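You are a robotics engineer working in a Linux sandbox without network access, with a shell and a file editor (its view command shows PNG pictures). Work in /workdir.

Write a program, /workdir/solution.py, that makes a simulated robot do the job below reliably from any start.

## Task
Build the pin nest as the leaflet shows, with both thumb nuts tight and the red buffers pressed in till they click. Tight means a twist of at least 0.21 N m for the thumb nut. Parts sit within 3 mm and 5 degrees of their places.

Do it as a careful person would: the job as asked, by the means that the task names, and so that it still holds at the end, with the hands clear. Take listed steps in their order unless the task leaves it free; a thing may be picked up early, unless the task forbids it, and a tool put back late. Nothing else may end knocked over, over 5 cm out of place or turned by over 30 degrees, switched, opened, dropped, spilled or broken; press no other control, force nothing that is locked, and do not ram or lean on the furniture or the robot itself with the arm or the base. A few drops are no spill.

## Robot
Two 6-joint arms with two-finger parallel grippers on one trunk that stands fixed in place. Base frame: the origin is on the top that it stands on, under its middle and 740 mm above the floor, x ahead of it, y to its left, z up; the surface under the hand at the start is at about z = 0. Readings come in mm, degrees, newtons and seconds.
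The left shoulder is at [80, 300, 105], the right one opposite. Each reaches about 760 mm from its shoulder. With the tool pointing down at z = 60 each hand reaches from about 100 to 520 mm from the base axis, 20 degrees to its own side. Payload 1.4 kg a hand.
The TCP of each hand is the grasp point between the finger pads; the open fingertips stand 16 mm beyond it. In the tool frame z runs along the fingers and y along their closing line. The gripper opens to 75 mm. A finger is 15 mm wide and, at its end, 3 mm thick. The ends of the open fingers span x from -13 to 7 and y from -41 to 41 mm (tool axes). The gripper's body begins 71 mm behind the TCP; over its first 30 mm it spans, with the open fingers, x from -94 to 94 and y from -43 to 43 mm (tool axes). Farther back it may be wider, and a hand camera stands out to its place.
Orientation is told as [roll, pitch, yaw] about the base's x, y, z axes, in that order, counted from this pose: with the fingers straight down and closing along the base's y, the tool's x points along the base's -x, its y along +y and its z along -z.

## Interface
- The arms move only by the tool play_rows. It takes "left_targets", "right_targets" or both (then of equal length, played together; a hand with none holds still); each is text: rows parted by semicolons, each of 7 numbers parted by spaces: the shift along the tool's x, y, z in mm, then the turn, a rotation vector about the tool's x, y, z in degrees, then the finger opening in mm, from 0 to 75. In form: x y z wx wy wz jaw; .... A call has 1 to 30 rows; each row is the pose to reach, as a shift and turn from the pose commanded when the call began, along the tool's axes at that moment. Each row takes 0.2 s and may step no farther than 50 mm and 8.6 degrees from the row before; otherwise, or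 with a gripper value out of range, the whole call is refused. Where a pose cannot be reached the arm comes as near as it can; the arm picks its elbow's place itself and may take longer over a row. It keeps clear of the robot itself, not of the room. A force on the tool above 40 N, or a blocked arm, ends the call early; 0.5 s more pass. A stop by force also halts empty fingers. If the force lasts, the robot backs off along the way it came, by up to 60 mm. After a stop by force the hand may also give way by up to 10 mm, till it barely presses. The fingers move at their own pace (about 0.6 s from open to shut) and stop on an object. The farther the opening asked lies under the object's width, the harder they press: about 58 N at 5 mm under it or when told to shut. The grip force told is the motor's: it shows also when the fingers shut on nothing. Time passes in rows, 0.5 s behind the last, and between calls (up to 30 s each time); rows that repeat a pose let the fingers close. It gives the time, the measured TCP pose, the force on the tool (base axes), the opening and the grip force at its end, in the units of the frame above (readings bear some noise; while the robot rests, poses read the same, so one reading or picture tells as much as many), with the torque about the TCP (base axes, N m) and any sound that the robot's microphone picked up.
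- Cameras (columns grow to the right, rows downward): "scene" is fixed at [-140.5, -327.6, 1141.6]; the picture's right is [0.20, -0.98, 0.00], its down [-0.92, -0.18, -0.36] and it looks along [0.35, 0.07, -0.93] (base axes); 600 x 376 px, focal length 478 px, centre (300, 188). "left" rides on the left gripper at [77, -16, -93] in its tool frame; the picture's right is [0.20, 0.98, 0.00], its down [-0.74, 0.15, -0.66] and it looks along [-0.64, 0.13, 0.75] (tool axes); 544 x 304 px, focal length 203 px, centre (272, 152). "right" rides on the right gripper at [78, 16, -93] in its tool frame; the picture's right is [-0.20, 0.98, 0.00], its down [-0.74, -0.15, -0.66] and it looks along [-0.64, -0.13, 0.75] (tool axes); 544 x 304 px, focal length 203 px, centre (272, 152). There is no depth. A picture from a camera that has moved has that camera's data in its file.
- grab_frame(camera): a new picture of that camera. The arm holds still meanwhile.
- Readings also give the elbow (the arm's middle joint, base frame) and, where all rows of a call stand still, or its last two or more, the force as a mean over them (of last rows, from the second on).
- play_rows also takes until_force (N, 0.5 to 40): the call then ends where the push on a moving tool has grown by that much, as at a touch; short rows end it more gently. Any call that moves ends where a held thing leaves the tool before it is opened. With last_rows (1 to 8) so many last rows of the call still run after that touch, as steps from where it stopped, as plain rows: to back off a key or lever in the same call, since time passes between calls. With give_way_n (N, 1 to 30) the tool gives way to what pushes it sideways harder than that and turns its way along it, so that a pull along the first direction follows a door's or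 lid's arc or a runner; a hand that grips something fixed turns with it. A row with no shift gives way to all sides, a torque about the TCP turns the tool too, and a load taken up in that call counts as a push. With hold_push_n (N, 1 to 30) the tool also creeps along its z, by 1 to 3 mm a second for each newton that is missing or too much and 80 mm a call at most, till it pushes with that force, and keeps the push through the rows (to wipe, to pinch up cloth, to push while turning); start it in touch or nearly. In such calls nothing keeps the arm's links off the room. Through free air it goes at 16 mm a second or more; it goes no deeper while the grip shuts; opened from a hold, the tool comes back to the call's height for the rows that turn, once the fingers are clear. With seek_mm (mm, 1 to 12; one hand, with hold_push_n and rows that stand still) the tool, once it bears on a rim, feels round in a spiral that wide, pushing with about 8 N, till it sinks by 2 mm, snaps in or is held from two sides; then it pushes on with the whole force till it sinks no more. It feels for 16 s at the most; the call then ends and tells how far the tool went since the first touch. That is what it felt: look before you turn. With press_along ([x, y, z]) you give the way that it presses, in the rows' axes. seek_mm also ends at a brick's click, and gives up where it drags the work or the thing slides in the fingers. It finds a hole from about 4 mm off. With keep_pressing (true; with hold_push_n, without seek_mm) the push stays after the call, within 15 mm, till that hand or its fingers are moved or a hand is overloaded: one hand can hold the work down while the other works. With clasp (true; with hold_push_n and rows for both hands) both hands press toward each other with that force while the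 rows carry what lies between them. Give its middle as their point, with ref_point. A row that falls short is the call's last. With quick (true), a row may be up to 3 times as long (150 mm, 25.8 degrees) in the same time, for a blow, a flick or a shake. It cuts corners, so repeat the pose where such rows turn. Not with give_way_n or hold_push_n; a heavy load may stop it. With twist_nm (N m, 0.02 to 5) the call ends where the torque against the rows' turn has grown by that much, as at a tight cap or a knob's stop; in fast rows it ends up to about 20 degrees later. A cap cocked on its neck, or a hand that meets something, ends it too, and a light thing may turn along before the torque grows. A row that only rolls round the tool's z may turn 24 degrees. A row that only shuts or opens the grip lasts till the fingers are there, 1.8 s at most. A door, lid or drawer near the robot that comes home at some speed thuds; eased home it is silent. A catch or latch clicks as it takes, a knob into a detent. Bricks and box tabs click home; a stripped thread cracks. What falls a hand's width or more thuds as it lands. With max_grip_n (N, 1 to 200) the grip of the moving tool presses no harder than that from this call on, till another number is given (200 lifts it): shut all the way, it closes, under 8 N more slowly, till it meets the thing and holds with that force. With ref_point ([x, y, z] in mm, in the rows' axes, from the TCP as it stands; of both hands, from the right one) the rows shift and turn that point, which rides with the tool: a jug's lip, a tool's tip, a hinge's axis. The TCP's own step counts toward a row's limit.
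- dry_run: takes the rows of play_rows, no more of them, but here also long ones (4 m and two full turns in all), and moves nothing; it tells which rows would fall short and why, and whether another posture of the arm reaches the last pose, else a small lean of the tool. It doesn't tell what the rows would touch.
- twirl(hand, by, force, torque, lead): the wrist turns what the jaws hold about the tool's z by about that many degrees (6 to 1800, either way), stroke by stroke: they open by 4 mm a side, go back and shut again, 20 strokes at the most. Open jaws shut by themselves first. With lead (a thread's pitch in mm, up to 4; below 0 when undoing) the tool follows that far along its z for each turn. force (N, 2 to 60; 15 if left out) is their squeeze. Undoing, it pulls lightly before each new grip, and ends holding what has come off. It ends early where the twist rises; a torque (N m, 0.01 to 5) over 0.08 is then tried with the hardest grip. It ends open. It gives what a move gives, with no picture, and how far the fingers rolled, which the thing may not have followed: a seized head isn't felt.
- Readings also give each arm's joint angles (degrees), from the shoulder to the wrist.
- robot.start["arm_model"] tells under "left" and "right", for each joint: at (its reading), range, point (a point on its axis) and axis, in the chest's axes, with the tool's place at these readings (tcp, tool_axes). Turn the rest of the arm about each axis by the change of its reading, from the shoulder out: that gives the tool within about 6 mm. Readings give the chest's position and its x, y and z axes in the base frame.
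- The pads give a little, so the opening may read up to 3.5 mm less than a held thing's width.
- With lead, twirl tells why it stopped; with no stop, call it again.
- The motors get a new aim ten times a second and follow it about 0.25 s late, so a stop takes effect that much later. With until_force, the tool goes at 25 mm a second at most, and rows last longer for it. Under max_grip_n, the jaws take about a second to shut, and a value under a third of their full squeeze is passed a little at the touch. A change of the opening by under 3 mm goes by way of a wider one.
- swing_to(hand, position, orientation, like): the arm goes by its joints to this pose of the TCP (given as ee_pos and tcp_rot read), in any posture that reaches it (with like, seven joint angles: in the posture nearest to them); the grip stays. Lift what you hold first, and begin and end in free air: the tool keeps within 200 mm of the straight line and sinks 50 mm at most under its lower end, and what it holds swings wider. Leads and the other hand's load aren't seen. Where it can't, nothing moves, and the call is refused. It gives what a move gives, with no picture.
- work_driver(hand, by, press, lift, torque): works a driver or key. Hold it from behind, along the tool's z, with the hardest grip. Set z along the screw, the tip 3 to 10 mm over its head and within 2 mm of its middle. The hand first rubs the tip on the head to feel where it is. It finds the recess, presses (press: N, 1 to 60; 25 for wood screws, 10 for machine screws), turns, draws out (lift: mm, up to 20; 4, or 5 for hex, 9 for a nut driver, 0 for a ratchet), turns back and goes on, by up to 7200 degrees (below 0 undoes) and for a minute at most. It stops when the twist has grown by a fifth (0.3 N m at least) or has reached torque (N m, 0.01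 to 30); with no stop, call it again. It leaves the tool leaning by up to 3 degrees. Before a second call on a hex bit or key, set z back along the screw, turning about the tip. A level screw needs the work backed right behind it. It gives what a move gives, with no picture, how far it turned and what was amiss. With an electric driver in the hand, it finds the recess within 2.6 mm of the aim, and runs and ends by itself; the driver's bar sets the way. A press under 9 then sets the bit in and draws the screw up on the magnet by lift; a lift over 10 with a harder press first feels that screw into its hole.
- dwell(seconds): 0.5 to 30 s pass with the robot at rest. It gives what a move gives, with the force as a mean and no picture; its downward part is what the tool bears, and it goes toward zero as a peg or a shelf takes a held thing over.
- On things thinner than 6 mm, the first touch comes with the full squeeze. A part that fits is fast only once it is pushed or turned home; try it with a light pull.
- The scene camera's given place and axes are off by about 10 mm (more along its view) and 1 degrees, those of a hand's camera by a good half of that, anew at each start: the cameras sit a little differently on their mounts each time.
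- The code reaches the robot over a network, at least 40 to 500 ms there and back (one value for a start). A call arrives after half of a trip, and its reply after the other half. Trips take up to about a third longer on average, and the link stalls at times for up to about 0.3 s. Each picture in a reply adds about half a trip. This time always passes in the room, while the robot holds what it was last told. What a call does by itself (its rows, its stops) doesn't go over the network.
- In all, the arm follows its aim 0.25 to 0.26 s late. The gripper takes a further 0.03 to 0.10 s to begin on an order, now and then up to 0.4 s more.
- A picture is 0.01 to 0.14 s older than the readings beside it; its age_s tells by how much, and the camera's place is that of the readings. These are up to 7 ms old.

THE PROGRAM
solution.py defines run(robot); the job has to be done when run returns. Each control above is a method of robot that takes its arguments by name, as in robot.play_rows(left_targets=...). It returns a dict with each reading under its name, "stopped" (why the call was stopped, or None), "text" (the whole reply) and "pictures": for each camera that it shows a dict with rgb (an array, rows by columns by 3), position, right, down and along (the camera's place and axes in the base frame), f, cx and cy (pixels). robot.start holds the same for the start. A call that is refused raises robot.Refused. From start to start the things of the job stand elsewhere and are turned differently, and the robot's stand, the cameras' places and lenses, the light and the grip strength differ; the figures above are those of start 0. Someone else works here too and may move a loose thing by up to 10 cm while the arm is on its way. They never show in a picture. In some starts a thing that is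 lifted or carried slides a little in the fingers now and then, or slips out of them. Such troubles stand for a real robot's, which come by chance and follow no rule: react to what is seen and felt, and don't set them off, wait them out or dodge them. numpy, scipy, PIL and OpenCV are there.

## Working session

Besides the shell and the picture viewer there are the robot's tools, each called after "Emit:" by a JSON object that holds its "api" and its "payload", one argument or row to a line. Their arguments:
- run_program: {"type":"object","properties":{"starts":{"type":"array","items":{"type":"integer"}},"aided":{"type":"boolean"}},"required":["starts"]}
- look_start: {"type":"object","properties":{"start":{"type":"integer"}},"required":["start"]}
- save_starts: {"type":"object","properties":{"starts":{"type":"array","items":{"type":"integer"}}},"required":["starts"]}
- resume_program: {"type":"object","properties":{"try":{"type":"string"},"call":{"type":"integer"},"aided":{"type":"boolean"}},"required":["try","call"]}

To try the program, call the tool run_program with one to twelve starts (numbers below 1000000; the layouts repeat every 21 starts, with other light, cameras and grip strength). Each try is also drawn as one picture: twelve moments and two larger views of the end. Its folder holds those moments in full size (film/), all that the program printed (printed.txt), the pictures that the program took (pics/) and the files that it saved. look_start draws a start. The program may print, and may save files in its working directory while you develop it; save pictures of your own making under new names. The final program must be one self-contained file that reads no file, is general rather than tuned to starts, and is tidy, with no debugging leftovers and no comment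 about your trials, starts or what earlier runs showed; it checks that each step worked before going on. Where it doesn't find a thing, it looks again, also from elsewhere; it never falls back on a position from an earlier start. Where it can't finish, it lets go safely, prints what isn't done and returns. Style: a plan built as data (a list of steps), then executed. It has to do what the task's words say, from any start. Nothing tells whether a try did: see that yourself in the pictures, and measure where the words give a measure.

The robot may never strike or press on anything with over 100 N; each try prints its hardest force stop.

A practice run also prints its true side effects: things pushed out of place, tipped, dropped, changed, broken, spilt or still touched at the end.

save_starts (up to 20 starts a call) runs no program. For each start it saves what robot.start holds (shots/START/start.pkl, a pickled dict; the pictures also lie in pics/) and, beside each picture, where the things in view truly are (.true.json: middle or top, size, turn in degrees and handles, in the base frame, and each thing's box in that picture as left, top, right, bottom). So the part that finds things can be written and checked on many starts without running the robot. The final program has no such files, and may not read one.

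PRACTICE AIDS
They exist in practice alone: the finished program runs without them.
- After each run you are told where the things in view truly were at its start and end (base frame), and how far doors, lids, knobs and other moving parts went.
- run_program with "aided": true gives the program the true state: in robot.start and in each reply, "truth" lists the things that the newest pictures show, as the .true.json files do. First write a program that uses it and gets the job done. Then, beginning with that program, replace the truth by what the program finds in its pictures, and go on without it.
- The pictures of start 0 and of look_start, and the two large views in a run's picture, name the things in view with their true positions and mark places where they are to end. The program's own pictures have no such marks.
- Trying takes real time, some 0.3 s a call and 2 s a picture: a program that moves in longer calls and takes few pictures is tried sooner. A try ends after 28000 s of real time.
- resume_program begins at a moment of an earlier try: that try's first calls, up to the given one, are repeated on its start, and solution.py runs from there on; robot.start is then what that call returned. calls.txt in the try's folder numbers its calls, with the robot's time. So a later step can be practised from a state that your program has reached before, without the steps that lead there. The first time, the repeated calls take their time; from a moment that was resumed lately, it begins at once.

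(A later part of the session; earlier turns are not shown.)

View /workdir/v/a.png

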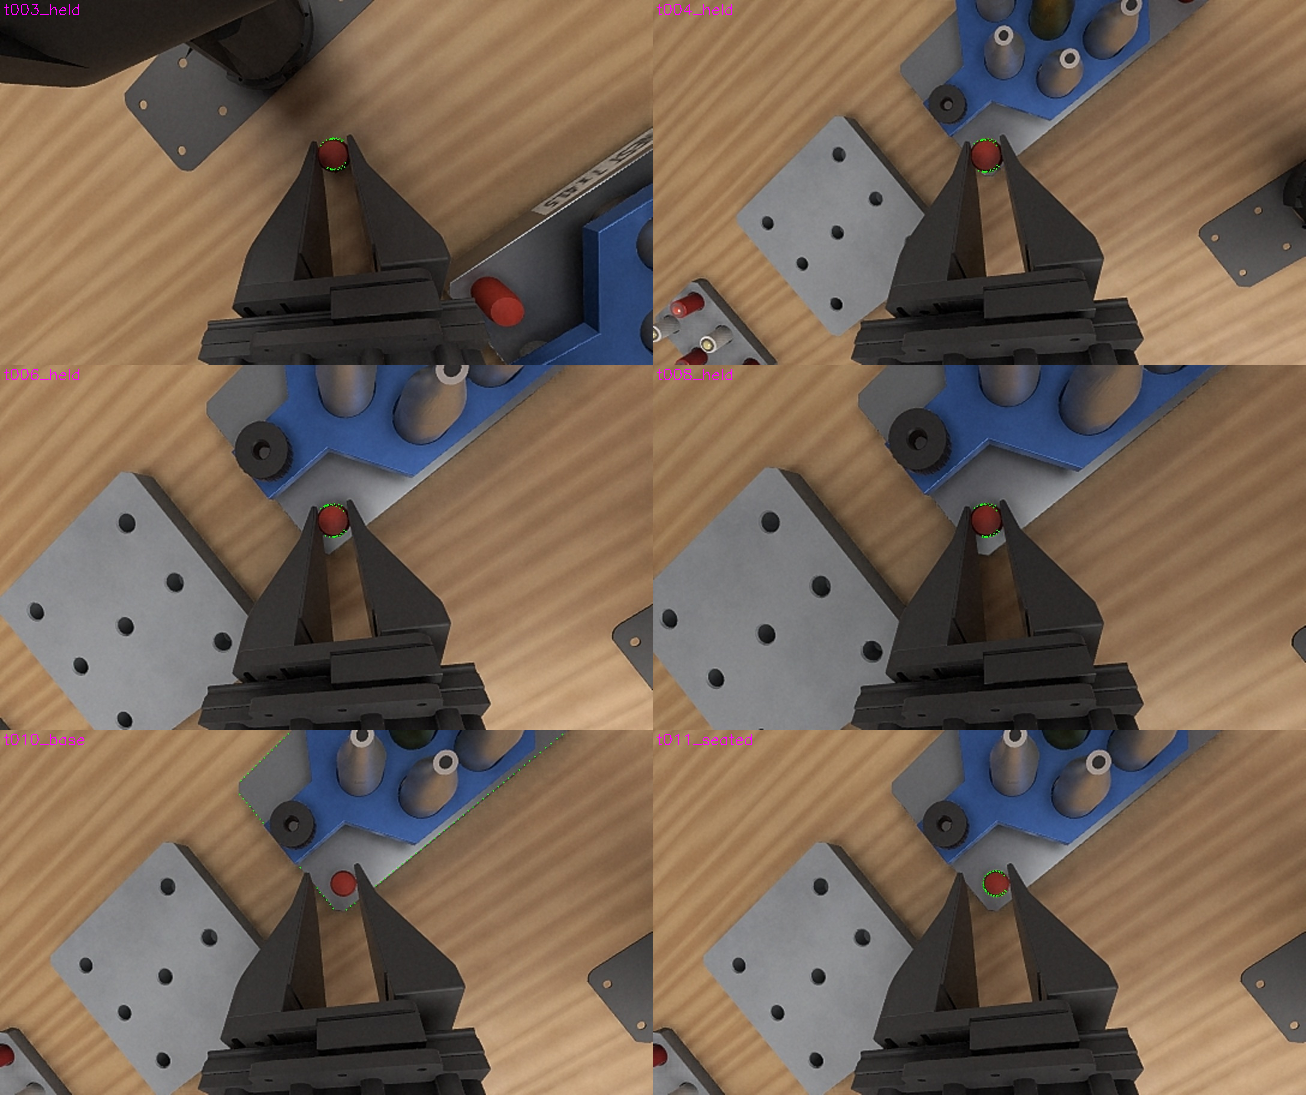

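```bash
cd /workdir && python3 build.py final && wc -l solution.py && python3 -c "import ast;ast.parse(open('solution.py').read())" && (python3 -m pyflakes solution.py 2>&1 | head -30); grep -n "#D\|truth\|open(\|imwrite\|pickle" solution.py | head -30; cat build.py
```

```text
2324 solution.py
python3.13: No module named pyflakes
import glob,sys
src=''.join(open(f).read() for f in sorted(glob.glob('/workdir/src/[a-z]_*.py')))
open('/workdir/dev/lib.py','w').write(src)
if sys.argv[1:]==['final']:
    open('/workdir/solution.py','w').write(''.join(l for l in src.splitlines(True) if not l.rstrip().endswith('#D')))
elif len(sys.argv)>1:
    open('/workdir/solution.py','w').write(src+''.join('\n\n'+open(f).read() for f in sys.argv[1:]))
```

```bash
cd /workdir && wc -l src/*.py && cat src/i_job.py
```

```text
   186 src/a_geometry.py
   170 src/b_shapes.py
   170 src/c_vision.py
   124 src/d_calibration.py
   308 src/e_finding.py
   195 src/f_scene.py
   334 src/g_hand.py
   293 src/h_planning.py
   581 src/i_job.py
  2361 total


# ---------------------------------------------------------------- handling parts

FULL_GRIP, LIGHT_GRIP = 200, 16
SEATING_TWIST, TIGHT_TWIST = 0.12, 0.5
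THREAD_PITCH, LAST_THREADS = 1.05, 2.8
FINGERTIP = 15.3
AIMS = ((0, 0), (0.8, 0), (1.2, 1.3), (1.2, -1.3), (-0.8, 1), (-0.8, -1))
WOBBLE = (0.8, 1, 1.2, 1.3, 1.4, 1.4, 1.2, 1, 0.6)


def stood_up(place, foot):
    """The same pose turned upright by the shortest way, with its foot at the given point."""
    axis = np.cross(place[:3, 2], UP)
    return pose(foot, rot_vector(unit(axis) * lean_of(place)) @ place[:3, :3])


def pads_in(grip, shape):
    """The point between the pads at which they bear on a part, in the tool's frame."""
    return out_of(grip, (0, TAB_GRIP * (shape is KEEPER), HOLDS[shape].height))


def can_swing(hand):
    """Whether a hand has a pin crosswise by its shoulder, and well between the pads."""
    crosswise = hand.held.shape is PIN and abs(tilt_in(hand.grip)) > 48
    return crosswise and hand.opening < 29 and out_of(hand.grip, PIN_SHOULDER[1] * UP)[2] < 9.5


class Workshop:
    """The two hands and the scene; one hand works at a time while the other is parked."""

    def __init__(self, robot):
        self.robot = robot
        self.hands = [Hand(robot, name) for name in SIDES]
        self.hand = self.hands[0]
        self.scene = Scene([hand.model for hand in self.hands])
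        self.base_seen = None

    # -- going about

    def park(self, hand):
        if np.abs(hand.joints - PARKED).max() > 5:
            hand.check_command()
            way = find_way(hand, self.scene, PARKED)
            if way is None:
                raise Trouble(f"the {hand.name} hand finds no clear way back")
            hand.follow(way, rest=0, pause=1)

    def use(self, hand):
        if hand is not self.hand:
            self.park(self.hand)
        self.hand = hand

    def travel(self, tool, rise=0):
        """Go to this high over a tool pose, if there is a clear way and the robot would let the hand come down to it."""
        hand = self.hand
        hand.check_command()
        way = find_way(hand, self.scene, hand.model.joints(raised(tool, rise)))
        nearer = pose(3 * unit((arm_foot(hand.side) - tool[:3, 3]) * [1, 1, 0])) @ tool
        if way is None or not hand.may_follow(way, hand.model.joints(nearer)):
            hand.barred.append(tool)
            raise Barred(f"the {hand.name} hand cannot get there that way")
        hand.stance, self.base_seen = tool, None
        hand.follow(way, pause=1)

    # -- looking

    def sweep_table(self, hand):
        """Views of all the table round one arm, from other places after each setback."""
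        self.use(hand)
        self.park(hand)
        hand.jaw, shots = 75.0, []
        for joints in SURVEY:
            hand.follow([np.array(joints, float) - [9 * (self.scene.setbacks % 3), 0, 0, 0, 0, 0]])
            shots.append(hand.grab())
        hand.follow([PARKED], rest=0)
        if self.scene.base is None:
            hand.model.fit_mount([frame for frame, _, _ in shots], hand.opening)
        return [View(frame, hand.model, joints, jaw) for frame, joints, jaw in shots]

    def look_round(self):
        """Calibrate the arms and find everything on the table."""
        scene, views = self.scene, []
        for hand in self.hands:
            hand.follow([np.array([hand.joints[0], -5, 90, 78, 90, 0]), PARKED], rest=0)
        for scene.setbacks in range(3):
            views += [view for hand in self.hands for view in self.sweep_table(hand)]
            if scene.base or scene.calibrate(views):
                scene.take_stock(views)
            if not scene.missing():
                break
        if scene.base is None:
            raise Trouble("the base is not in sight")
        scene.map_clutter(views)

    def search(self, point):
        """Look for parts round a point, and all over the table if that leaves one missing."""
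        scene, views = self.scene, []
        hand = max(self.hands, key=lambda one: len(viewpoints(one, scene, point)) + 0.5 * (one is self.hand))
        self.use(hand)
        for tool in viewpoints(hand, scene, point):
            with suppress(Trouble):
                self.travel(tool)
                hand.set_jaw(75.0)
                views.append(hand.look())
        dump("search", self, views, point)  #D
        scene.follow_base(views)
        scene.check_round(point, views)
        scene.take_stock(views, length((FINE.points - point)[..., :2]) < 180)
        print("   searched", point, len(views), "missing", dict(scene.missing()))  #D
        for hand in sorted(self.hands, key=lambda one: one is not self.hand):
            if scene.missing():
                views += self.sweep_table(hand)
                dump("sweep", self, views, point)  #D
                scene.take_stock(views)
                print("   swept; missing", dict(scene.missing()))  #D
        scene.find_fallen(views)
        compare(self)  #D

    def see_part(self, thing, reach=9):
        """Update where a loose part is from a new picture."""
        view, others = self.hand.look(), self.scene.besides(thing)
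        shifts = table_shifts(reach, 1.5)
        scores = np.nan_to_num(view.shifted_scores(thing.shape, thing.pose, shifts)) - length(shifts) / 100
        start = nudged(thing.pose, np.r_[shifts[scores.argmax()], 0, 0, 0])
        doubt = resting_doubt(thing.pose, reach / 2) + view.doubt_at(thing.place)
        fit = fit_outline([view], thing.shape, thing.pose, doubt, (3, 3, 2, 2), others, start)
        trace("part", view, thing.shape, fit, thing.pose, others)  #D
        if fit.score < 0.45:
            raise Trouble(f"the {thing.kind} is not where it was")
        thing.pose = fit.pose

    def neighbours(self, thing):
        """The other things, shifted as the base is in the pictures taken since the hand came here."""
        move = np.eye(4) if self.base_seen is None else self.base_seen @ inverse(self.scene.base.pose)
        return [other if other is self.hand.held else Thing(other.kind, other.shape, move @ other.pose)
                for other in self.scene.besides(thing)]

    def see_base(self, view):
        """Where the base is in this view, or where it was last seen if this shows too little of it."""
        base = self.scene.base
        guess, others = base.pose if self.base_seen is None else self.base_seen, self.neighbours(base)
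        fit = fit_outline([view], BASE, guess, 4 * view.doubt_at(base.place), (6, 4, 3, 2, 2), others)
        trace("base", view, BASE, fit, guess, others)  #D
        if fit.score <= 0.5 and fit.seen > 0.25:
            raise Trouble("the base is not where it was")
        self.base_seen = fit.pose if fit.score > 0.5 else guess
        return self.base_seen

    def see_held(self, view, shift=1.5, sink=2.5, slides=(0,), turns=(0,), pivot=None, least=0.4):
        """Update where the held part sits in the fingers, in which it may have slid down or turned by the given amounts."""
        hand = self.hand
        tool, thing = hand.tool, hand.held
        others = [other for other in self.neighbours(thing) if other.shape is PIN]
        pads = out_of(tool, pads_in(hand.grip, thing.shape) if pivot is None else out_of(hand.grip, pivot))
        axes = np.kron(np.eye(2), tool[:3, :3])
        slack = axes @ spread(0.1, 0.1, 0.1, 0.7, 4, 1) @ axes.T + spread(shift, shift, sink, 0, 0, 0)
        fits = []
        for slide, turn in itertools.product(slides, turns):
            guess = pose(pads - slide * UP, rot_vector(turn * tool[:3, 1])) @ pose(-pads) @ tool @ hand.grip
            to_part = lever(guess[:3, 3] - pads + slide * UP)
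            fit = fit_outline([view], thing.shape, guess, to_part @ slack @ to_part.T, (8, 6, 4, 3, 2, 2), others)
            fits.append((0.04 * (slide > 0) + 0.04 * (turn != 0) - fit.score, fit))
        fit = cheapest(fits, None)[1]
        trace("held", view, thing.shape, fit, tool @ hand.grip, others)  #D
        if fit.score > least:
            hand.grip = inverse(tool) @ fit.pose
        elif fit.seen > 0.15:
            raise Trouble(f"the {thing.kind} is not in the fingers as it was")
        thing.pose = tool @ hand.grip

    def see_carried(self, view):
        try:
            self.see_held(view, slides=(0, 4, 8), turns=(0, 10, -10), least=0.5)
        except Trouble:
            self.see_held(view, 3, 3, slides=range(0, 25, 6), turns=range(-48, 49, 12))

    # -- taking and putting down

    def come_down(self, thing, tool, opening):
        """Bring the hand to a pose at a part, looking at the part on the way."""
        hand, grip = self.hand, inverse(tool) @ thing.pose
        pads = pads_in(grip, thing.shape)
        hand.jaw = opening
        self.travel(tool, headroom(hand, tool, HOLDS[thing.shape].hover))
        thing.misses += 1
        self.see_part(thing)
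        above = raised(thing.pose @ inverse(grip), 7)
        hand.slide(above)
        if hand.tool[2, 3] < above[2, 3] + 16:
            hand.settle(above, pads, 4)
        if hand.tool[2, 3] > above[2, 3] + 9:
            raise hand.give_up_stance(f"something is in the way to the {thing.kind}")
        self.see_part(thing, 3)
        target = out_of(thing.pose @ inverse(grip), pads)
        hand.reach_down(pads, target)
        print("   off by", out_of(hand.tool, pads) - target)  #D
        if length(out_of(hand.tool, pads) - target) > 3.5:
            raise hand.give_up_stance(f"the hand does not get to the {thing.kind}")

    def pick(self, thing, tool):
        hand, hold = self.hand, HOLDS[thing.shape]
        self.come_down(thing, tool, roomy_opening(hand, self.scene, thing, tool))
        hand.set_jaw(0, max_grip_n=FULL_GRIP)
        print("   width", hand.opening, hand.reply[hand.name + "_gripper_force"])  #D
        if not hold.width - 4.5 < hand.opening < (2 * PIN.radius if thing.shape is PIN else hold.width + 2.5):
            raise Trouble(f"the fingers missed the {thing.kind}")
        hand.held, hand.grip = thing, inverse(hand.tool) @ thing.pose
        if thing.shape is not KEEPER:
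            hand.grip = squared(hand.grip)
        hand.grip[1, 3] -= pads_in(hand.grip, thing.shape)[1]
        try:
            self.see_held(hand.look(), 1.5, 0.5)
        except Trouble:
            hand.held = None
            raise
        hand.source, thing.misses = thing.pose, thing.misses - 1
        print("   grip", hand.grip[:3, 3], tilt_in(hand.grip))  #D

    def let_go(self, opening, rise):
        hand = self.hand
        hand.held.pose, hand.held = hand.tool @ hand.grip, None
        hand.set_jaw(opening)
        hand.rise(rise)

    def swing_upright(self):
        """Ease the grip on a pin that was taken lying, so that its own weight turns it foot down."""
        hand = self.hand
        way = np.sign(tilt_in(hand.grip))
        tilt = -40 * way
        tool = choose_swing(hand, self.scene, tilt)
        self.travel(tool)
        self.see_carried(hand.look())
        for force in (2, 1, 1):
            hand.set_jaw(0, max_grip_n=force)
            hand.slide(tool @ pose(axes=rot_y(-tilt)), 8)
            hand.wait(3)
            print("   eased to", hand.reply[hand.name + "_gripper_force"])  #D
            hand.set_jaw(0, max_grip_n=FULL_GRIP)
            turns = -way * np.arange(0, abs(tilt_in(hand.grip)) + 30, 8)
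            self.see_held(hand.look(), 2, 2, turns=turns, pivot=(2.5 * way, 0, PIN_SHOULDER[1] - 1.5))
            print("   swung to", tilt_in(hand.grip), "lean", lean_of(hand.held.pose), into(hand.grip, [0, 0, 7]))  #D
            if way * tilt_in(hand.grip) < 20 + 8 * way:
                break

    def put_down(self, tool):
        hand = self.hand
        thing, hold = hand.held, HOLDS[hand.held.shape]
        place = tool @ hand.grip
        self.travel(tool, 25)
        with suppress(Trouble):
            self.see_carried(hand.look())
        pads = pads_in(hand.grip, thing.shape)
        goal = place @ inverse(hand.grip)
        hand.slide(raised(goal, 6), 10)
        hand.settle(raised(goal, 6), pads, 2)
        hand.press(raised(goal, -1), pads, WEIGHTS[thing.shape] + 1)
        self.let_go(hand.opening + 10, hold.hover)
        if thing.kind in KINDS:
            lean = min(KINDS[thing.kind].leans, key=lambda lean: abs(lean - lean_of(place)))
            thing.pose = pose(thing.middle * [1, 1, 0], rot_z(heading(place[:3, 2]))) @ resting(thing.shape, lean)
        self.see_part(thing)

    def fetch(self, seat):
        """Get a part for a seat into a hand that can put it there; tells the tool's pose at the seat."""
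        for _ in range(5):
            if self.hand.held is None:
                hand, thing, tool = choose_part(self.hands, self.scene, seat)
                self.use(hand)
                self.pick(thing, tool)
            hand = self.hand
            if can_swing(hand):
                self.swing_upright()
            stance = seat_stance(hand, self.scene, seat, hand.grip)
            if stance.tool is not None:
                return stance.tool
            self.put_down(choose_relay(hand, self.hands, self.scene, seat))
        raise Trouble(f"the {seat.kind} cannot be brought to its place")

    # -- fitting

    def sight(self, seat, carried=False):
        """Look at the held part and the base; tells the point at which the part's foot enters its seat."""
        view = self.hand.look()
        if carried:
            self.see_carried(view)
        else:
            self.see_held(view, 0.7, 0.7, least=0.3)
        entry = out_of(self.see_base(view), (*seat.spot, seat.entry))
        print("   foot from entry", self.hand.held.place - entry, self.hand.held.pose[:2, 2] / DEG)  #D
        return entry

    def engage(self, seat):
        """Fetch a part and bring its foot into the mouth of its hole or over the top of its stud; tells that point."""
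        tool = self.fetch(seat)
        hand = self.hand
        thing = hand.held
        self.travel(tool, SAFE_HEIGHT - seat.rest)
        entry = self.sight(seat, carried=True)
        hand.heard = ""
        for attempt, aim in enumerate(AIMS):
            goal = stood_up(thing.pose, entry + 5 * UP) @ inverse(hand.grip)
            hand.slide(goal, 14)
            hand.settle(goal, hand.grip[:3, 3], 2.5)
            entry = self.sight(seat)
            foot, target = hand.grip[:3, 3], entry + rot_z(heading(entry - arm_foot(hand.side))) @ (*aim, 0)
            hand.trim(foot, target)
            hand.land(foot, target - 11 * UP, WOBBLE)
            print("   landed", out_of(hand.tool, foot) - entry)  #D
            entry = self.sight(seat)
            miss, caught = thing.place - entry, seat.caught - seat.entry + 0.4 * attempt * (thing.shape is NUT)
            if hand.snapped or miss[2] < caught and length(miss[:2]) < np.clip(-0.7 * miss[2], 2.2, 4.5):
                return entry
            hand.rise(6)
        raise Trouble(f"the {thing.kind} does not find its place")

    def lower(self, foot, force):
        """Take the held part straight down till its foot is at a point, and bear on it."""
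        hand = self.hand
        hand.press(stood_up(hand.tool @ hand.grip, foot) @ inverse(hand.grip), hand.grip[:3, 3], force)
        print("   lowered", out_of(hand.tool, hand.grip[:3, 3]) - foot, hand.reply[hand.name + "_force"], hand.heard)  #D

    def confirm(self, seat, thing):
        """Check in a new picture that a part sits in its seat."""
        view = self.hand.look()
        thing.pose = self.scene.place_of(seat)
        seen = self.see_base(view) @ pose((*seat.spot, seat.rest))
        others = self.neighbours(thing)
        fit = fit_outline([view], thing.shape, seen, spread(0.5, 0.5, 3, 1.5, 1.5, 0.3), (5, 4, 3, 2, 2), others)
        trace("seated", view, thing.shape, fit, seen, others)  #D
        miss = step_between(raised(seen, 2), fit.pose)
        if fit.score < 0.4 or length(miss[:3] * [1, 1, 0.65]) > 2.8 or length(miss[3:]) > 3:
            thing.pose = nudged(thing.pose, miss * (fit.score > 0.4))
            raise Trouble(f"the {thing.kind} does not sit in its place")
        self.scene.fitted[seat] = thing

    def fit_loosely(self, seat):
        """Put a pin in its hole or a sleeve on its stud."""
        entry = self.engage(seat)
        hand, thing, foot = self.hand, self.hand.held, entry - (seat.entry - seat.rest) * UP
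        self.lower(foot, WEIGHTS[thing.shape] + 2)
        if out_of(hand.tool, hand.grip[:3, 3])[2] > foot[2] + 2:
            hand.land(hand.grip[:3, 3], foot - 5 * UP, WOBBLE)
            print("   eased", out_of(hand.tool, hand.grip[:3, 3]) - foot)  #D
        if out_of(hand.tool, hand.grip[:3, 3])[2] > foot[2] + 10:
            raise Trouble(f"the {thing.kind} does not go down")
        self.let_go(HOLDS[thing.shape].width + 7, 45)
        self.confirm(seat, thing)

    def sight_keeper(self):
        """Look at the held keeper and the base; tells the base's pose, turned as the keeper is."""
        view = self.hand.look()
        self.see_held(view, slides=(0, 3), turns=(0, 6, -6))
        base = turned_like(self.see_base(view), self.hand.held.pose, 180)
        print("   keeper from base", step_between(base, self.hand.held.pose))  #D
        return base

    def fit_keeper(self, seat):
        """Lower the keeper over the pins, whose cones lead it, and on over the studs."""
        tool = self.fetch(seat)
        hand = self.hand
        keeper = hand.held
        self.travel(tool, headroom(hand, tool, SAFE_HEIGHT + 6 - seat.rest))
        self.see_carried(hand.look())
        for heights in ((seat.entry + 6, seat.entry - 4), *[(seat.entry - 2, seat.entry - 6)] * 3):
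            for height in heights:
                base = self.sight_keeper()
                goal = raised(base, height) @ inverse(hand.grip)
                hand.slide(goal, 10)
                hand.settle(goal, hand.grip[:3, 3], 2)
            hand.press(raised(base, seat.rest) @ inverse(hand.grip), hand.grip[:3, 3], WEIGHTS[KEEPER] + 2, 4)
            if into(self.sight_keeper(), keeper.place)[2] < seat.caught:
                self.let_go(HOLDS[KEEPER].opening, 60)
                return self.confirm(seat, keeper)
        raise Trouble("the keeper does not go down over the pins")

    def set_on(self, seat):
        """Put a nut on its stud or a buffer in its hole, and keep hold of it."""
        self.engage(seat)
        self.scene.fitted[seat] = self.hand.held

    def hand_to_seat(self, seat, grips):
        """Go on with the hand that best gets at the part in a seat in one of these grips; tells the tool's pose there."""
        scene = self.scene
        stances = [(*seat_stance(hand, scene, seat, grip), hand) for hand in self.hands for grip in grips]
        _, tool, hand = cheapest(stances, (*NO_STANCE, None))
        if hand is None:
            raise Trouble(f"no hand can get at the {seat.kind}")
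        self.use(hand)
        return raised(tool, scene.fitted[seat].place[2] - scene.place_of(seat)[2, 3])

    # -- fastening

    def see_nut(self, seat):
        """Look at a nut on its stud; tells where its foot is, and how far it has yet to go down."""
        view, nut = self.hand.look(), self.scene.fitted[seat]
        base, others = self.see_base(view), self.neighbours(nut)
        guesses = [base @ pose((*seat.spot, height)) for height in np.arange(seat.rest, seat.entry, 3)]
        fits = [fit_outline([view], NUT, guess, spread(0.4, 0.4, 2, 0.3, 0.3, 0.3), others=others) for guess in guesses]
        fit = max(fits, key=lambda fit: fit.score)
        trace("nut", view, NUT, fit, guesses[0], others)  #D
        if fit.score < 0.45:
            raise Trouble("the nut is not on its stud")
        height = into(base, fit.pose[:3, 3])[2] - seat.rest
        nut.pose = raised(self.scene.place_of(seat), height)
        print("   nut height", round(height, 2), "tcp off", self.hand.tool[:3, 3] - fit.pose[:3, 3])  #D
        return fit.pose[:3, 3], height

    def tighten_nut(self, seat):
        """Run a nut down its stud stroke by stroke, feeling for its seat near the end, and pull it tight."""
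        nut = self.scene.fitted[seat]
        if self.hand.held is not nut:
            self.pick(nut, self.hand_to_seat(seat, [grip_at(NUT, 0)]))
        hand = self.hand
        first, *_, last = stroke_yaws(hand, self.scene, seat)
        descent = THREAD_PITCH * (first - last) / 360
        foot, height = self.see_nut(seat)
        tool, hand.held = stood_up(hand.tool @ hand.grip, foot) @ inverse(hand.grip), None
        hand.set_jaw(0, max_grip_n=LIGHT_GRIP)
        heights = []
        for count in range(int(14 / descent)):
            heights.append(height)
            feeling = {"twist_nm": SEATING_TWIST} if height < LAST_THREADS else {}
            seated = feeling and len(heights) > 3 and heights[-4] - height < descent
            try:
                hand.spin(tool, foot, first - 6 if seated else last, 18 if count else 8, 0, **feeling)
            except Stopped:
                print("   stopped")  #D
                seated = self.see_nut(seat)[1] < LAST_THREADS
            if seated and hand.opening > 22:
                if self.pull_tight(tool, foot, last):
                    break
                heights.clear()
            print("   stroke", count, hand.tool[:3, 3] - foot, hand.opening, hand.twist, hand.reply["time"])  #D
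            hand.spin(pose(foot - descent * UP) @ inverse(grip_at(NUT, 0)), foot, first, 21, NUT_OPENING)
            foot, height = self.see_nut(seat) if count % 3 == 0 or height < LAST_THREADS + 1 else (foot - descent * UP, height - descent)
            tool = pose(foot) @ inverse(grip_at(NUT, 0))
        else:
            raise Trouble("the nut does not come tight")
        nut.fastened = True
        hand.set_jaw(NUT_OPENING)
        hand.rise(45)

    def pull_tight(self, tool, foot, last):
        """Go on turning a seated nut with the hardest grip; tells whether the twist came up to the mark."""
        hand, tight = self.hand, False
        hand.set_jaw(0, max_grip_n=FULL_GRIP)
        for yaw in np.arange(hand.yaw_about(foot) - 4, last - 5, -3.5)[:15]:
            hand.spin(tool, foot, yaw, 10, 0)
            print("   twist", round(yaw), hand.twist, (joints_for(hand.side, hand.command) - hand.reading)[5].round(2), hand.heard)  #D
            if tight := hand.twist > TIGHT_TWIST:
                break
        hand.take_over()
        hand.set_jaw(0, max_grip_n=LIGHT_GRIP)
        return tight

    def push_with_fingertips(self, seat):
        """Bear on the top of a buffer with shut fingers, harder each time, till it is heard to snap in."""
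        buffer, over_it = self.scene.fitted[seat], BUFFER.height + FINGERTIP + 1 - HOLDS[BUFFER].depth
        tool = self.hand_to_seat(seat, [grip_at(BUFFER, 0, over_it)])
        hand = self.hand
        hand.heard = ""
        self.come_down(buffer, tool, 0)
        goal = raised(hand.tool, self.scene.place_of(seat)[2, 3] - buffer.place[2] - 1)
        for force in (12, 20, 28):
            if not hand.snapped:
                hand.press(goal, FINGERTIP * UP, force)
                print("   pushed", hand.tool[:3, 3] - goal[:3, 3], hand.reply[hand.name + "_force"], hand.heard)  #D
        hand.rise(35)
        hand.set_jaw(HOLDS[BUFFER].opening)

    def press_buffer(self, seat):
        """Press a buffer into its hole till it clicks: as it is held, or else from above."""
        buffer, hand = self.scene.fitted[seat], self.hand
        if hand.held is buffer:
            if not hand.snapped:
                self.lower(out_of(self.base_seen, (*seat.spot, seat.rest)), 15)
                hand.take_over()
            self.let_go(HOLDS[BUFFER].width + 7, 45)
        else:
            self.push_with_fingertips(seat)
        buffer.fastened = self.hand.snapped
        if not buffer.fastened:
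            raise Trouble("the buffer has not clicked")
        self.confirm(seat, buffer)

    # -- when a step has gone wrong

    def free_hand(self, seat):
        """Get the working hand empty and up in the air."""
        hand, scene = self.hand, self.scene
        if hand.held in scene.fitted.values():
            hand.held = None
        if hand.held is not None and not hand.gripping:
            hand.held.pose = hand.tool @ hand.grip
            scene.forget(hand.held)
            hand.held = None
        hand.check_command()
        if hand.held is None:
            hand.set_jaw(min(hand.opening + 8, 75))
        hand.rise(max(110 - hand.tool[2, 3], 10))
        if hand.held is not None:
            self.put_down(choose_relay(hand, self.hands, scene, seat))

    def recover(self, seat, trouble):
        """Free the hand, and find out where the parts round the place of the trouble now are."""
        point = self.hand.tool[:3, 3] if trouble.place is None else trouble.place
        self.scene.setbacks += 1
        self.hand.lags = USUAL_LAGS
        self.free_hand(seat)
        self.search(point)

    def withdraw(self, seat):
        """Leave both hands empty and clear of the work."""
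        hand = self.hand
        with suppress(Trouble):
            self.free_hand(seat)
        with suppress(Trouble):
            if hand.held is not None:
                hand.press(raised(hand.tool, -out_of(hand.tool, hand.load())[:, 2].min()), np.zeros(3), 3)
                self.let_go(HOLDS[hand.held.shape].opening, 80)
        with suppress(Trouble):
            self.park(hand)


# ---------------------------------------------------------------- the plan

Step = namedtuple("Step", "name action seat fastens")
PLAN = [
    Step("brass pin in the middle hole", Workshop.fit_loosely, PIN_SEATS[0], False),
    *[Step(f"steel pin {k} in its hole", Workshop.fit_loosely, seat, False) for k, seat in enumerate(PIN_SEATS[1:], 1)],
    *[Step(f"sleeve {k} on its stud", Workshop.fit_loosely, seat, False) for k, seat in enumerate(SLEEVE_SEATS, 1)],
    Step("keeper over the pins", Workshop.fit_keeper, KEEPER_SEAT, False),
    *[step for k, seat in enumerate(NUT_SEATS, 1) for step in (
        Step(f"thumb nut {k} on its stud", Workshop.set_on, seat, False),
        Step(f"thumb nut {k} tight", Workshop.tighten_nut, seat, True))],
    *[step for k, seat in enumerate(BUFFER_SEATS, 1) for step in (
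        Step(f"buffer {k} in its hole", Workshop.set_on, seat, False),
        Step(f"buffer {k} clicked home", Workshop.press_buffer, seat, True))],
]
MOST_TROUBLES_A_STEP = 20


def pending(scene):
    """The steps of the plan that are not done."""
    return [step for step in PLAN if step.seat not in scene.fitted or step.fastens and not scene.fitted[step.seat].fastened]


def carry_out(shop):
    """Take the steps in their order; after a trouble, take stock and go on with the first one that is not done."""
    troubles, upset = Counter(), None
    while steps := pending(shop.scene):
        step = steps[0]
        print("\n==", step.name, "upset" * bool(upset), "t", max(hand.reply["time"] for hand in shop.hands), "call", shop.robot.n, clock())  #D
        try:
            if upset:
                shop.recover(step.seat, upset)
            else:
                step.action(shop, step.seat)
            upset = None
            save(shop, "c%04d.pkl" % shop.robot.n)  #D
        except Trouble as trouble:
            print(f"{step.name}: {trouble}")
            save(shop, "x%04d.pkl" % shop.robot.n)  #D
            barred = isinstance(trouble, Barred)
            troubles[step], upset = troubles[step] + (0.05 if barred else 1), upset if barred else trouble
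            if troubles[step] >= MOST_TROUBLES_A_STEP:
                return


def run(robot):
    shop = Workshop(robot)
    try:
        shop.look_round()
        carry_out(shop)
    except Exception as error:
        print(f"The work is broken off: {error!r}")
    left = pending(shop.scene)
    shop.withdraw(left[0].seat if left else None)
    print("Not done: " + "; ".join(step.name for step in left) if left else "The pin nest is built.")
```

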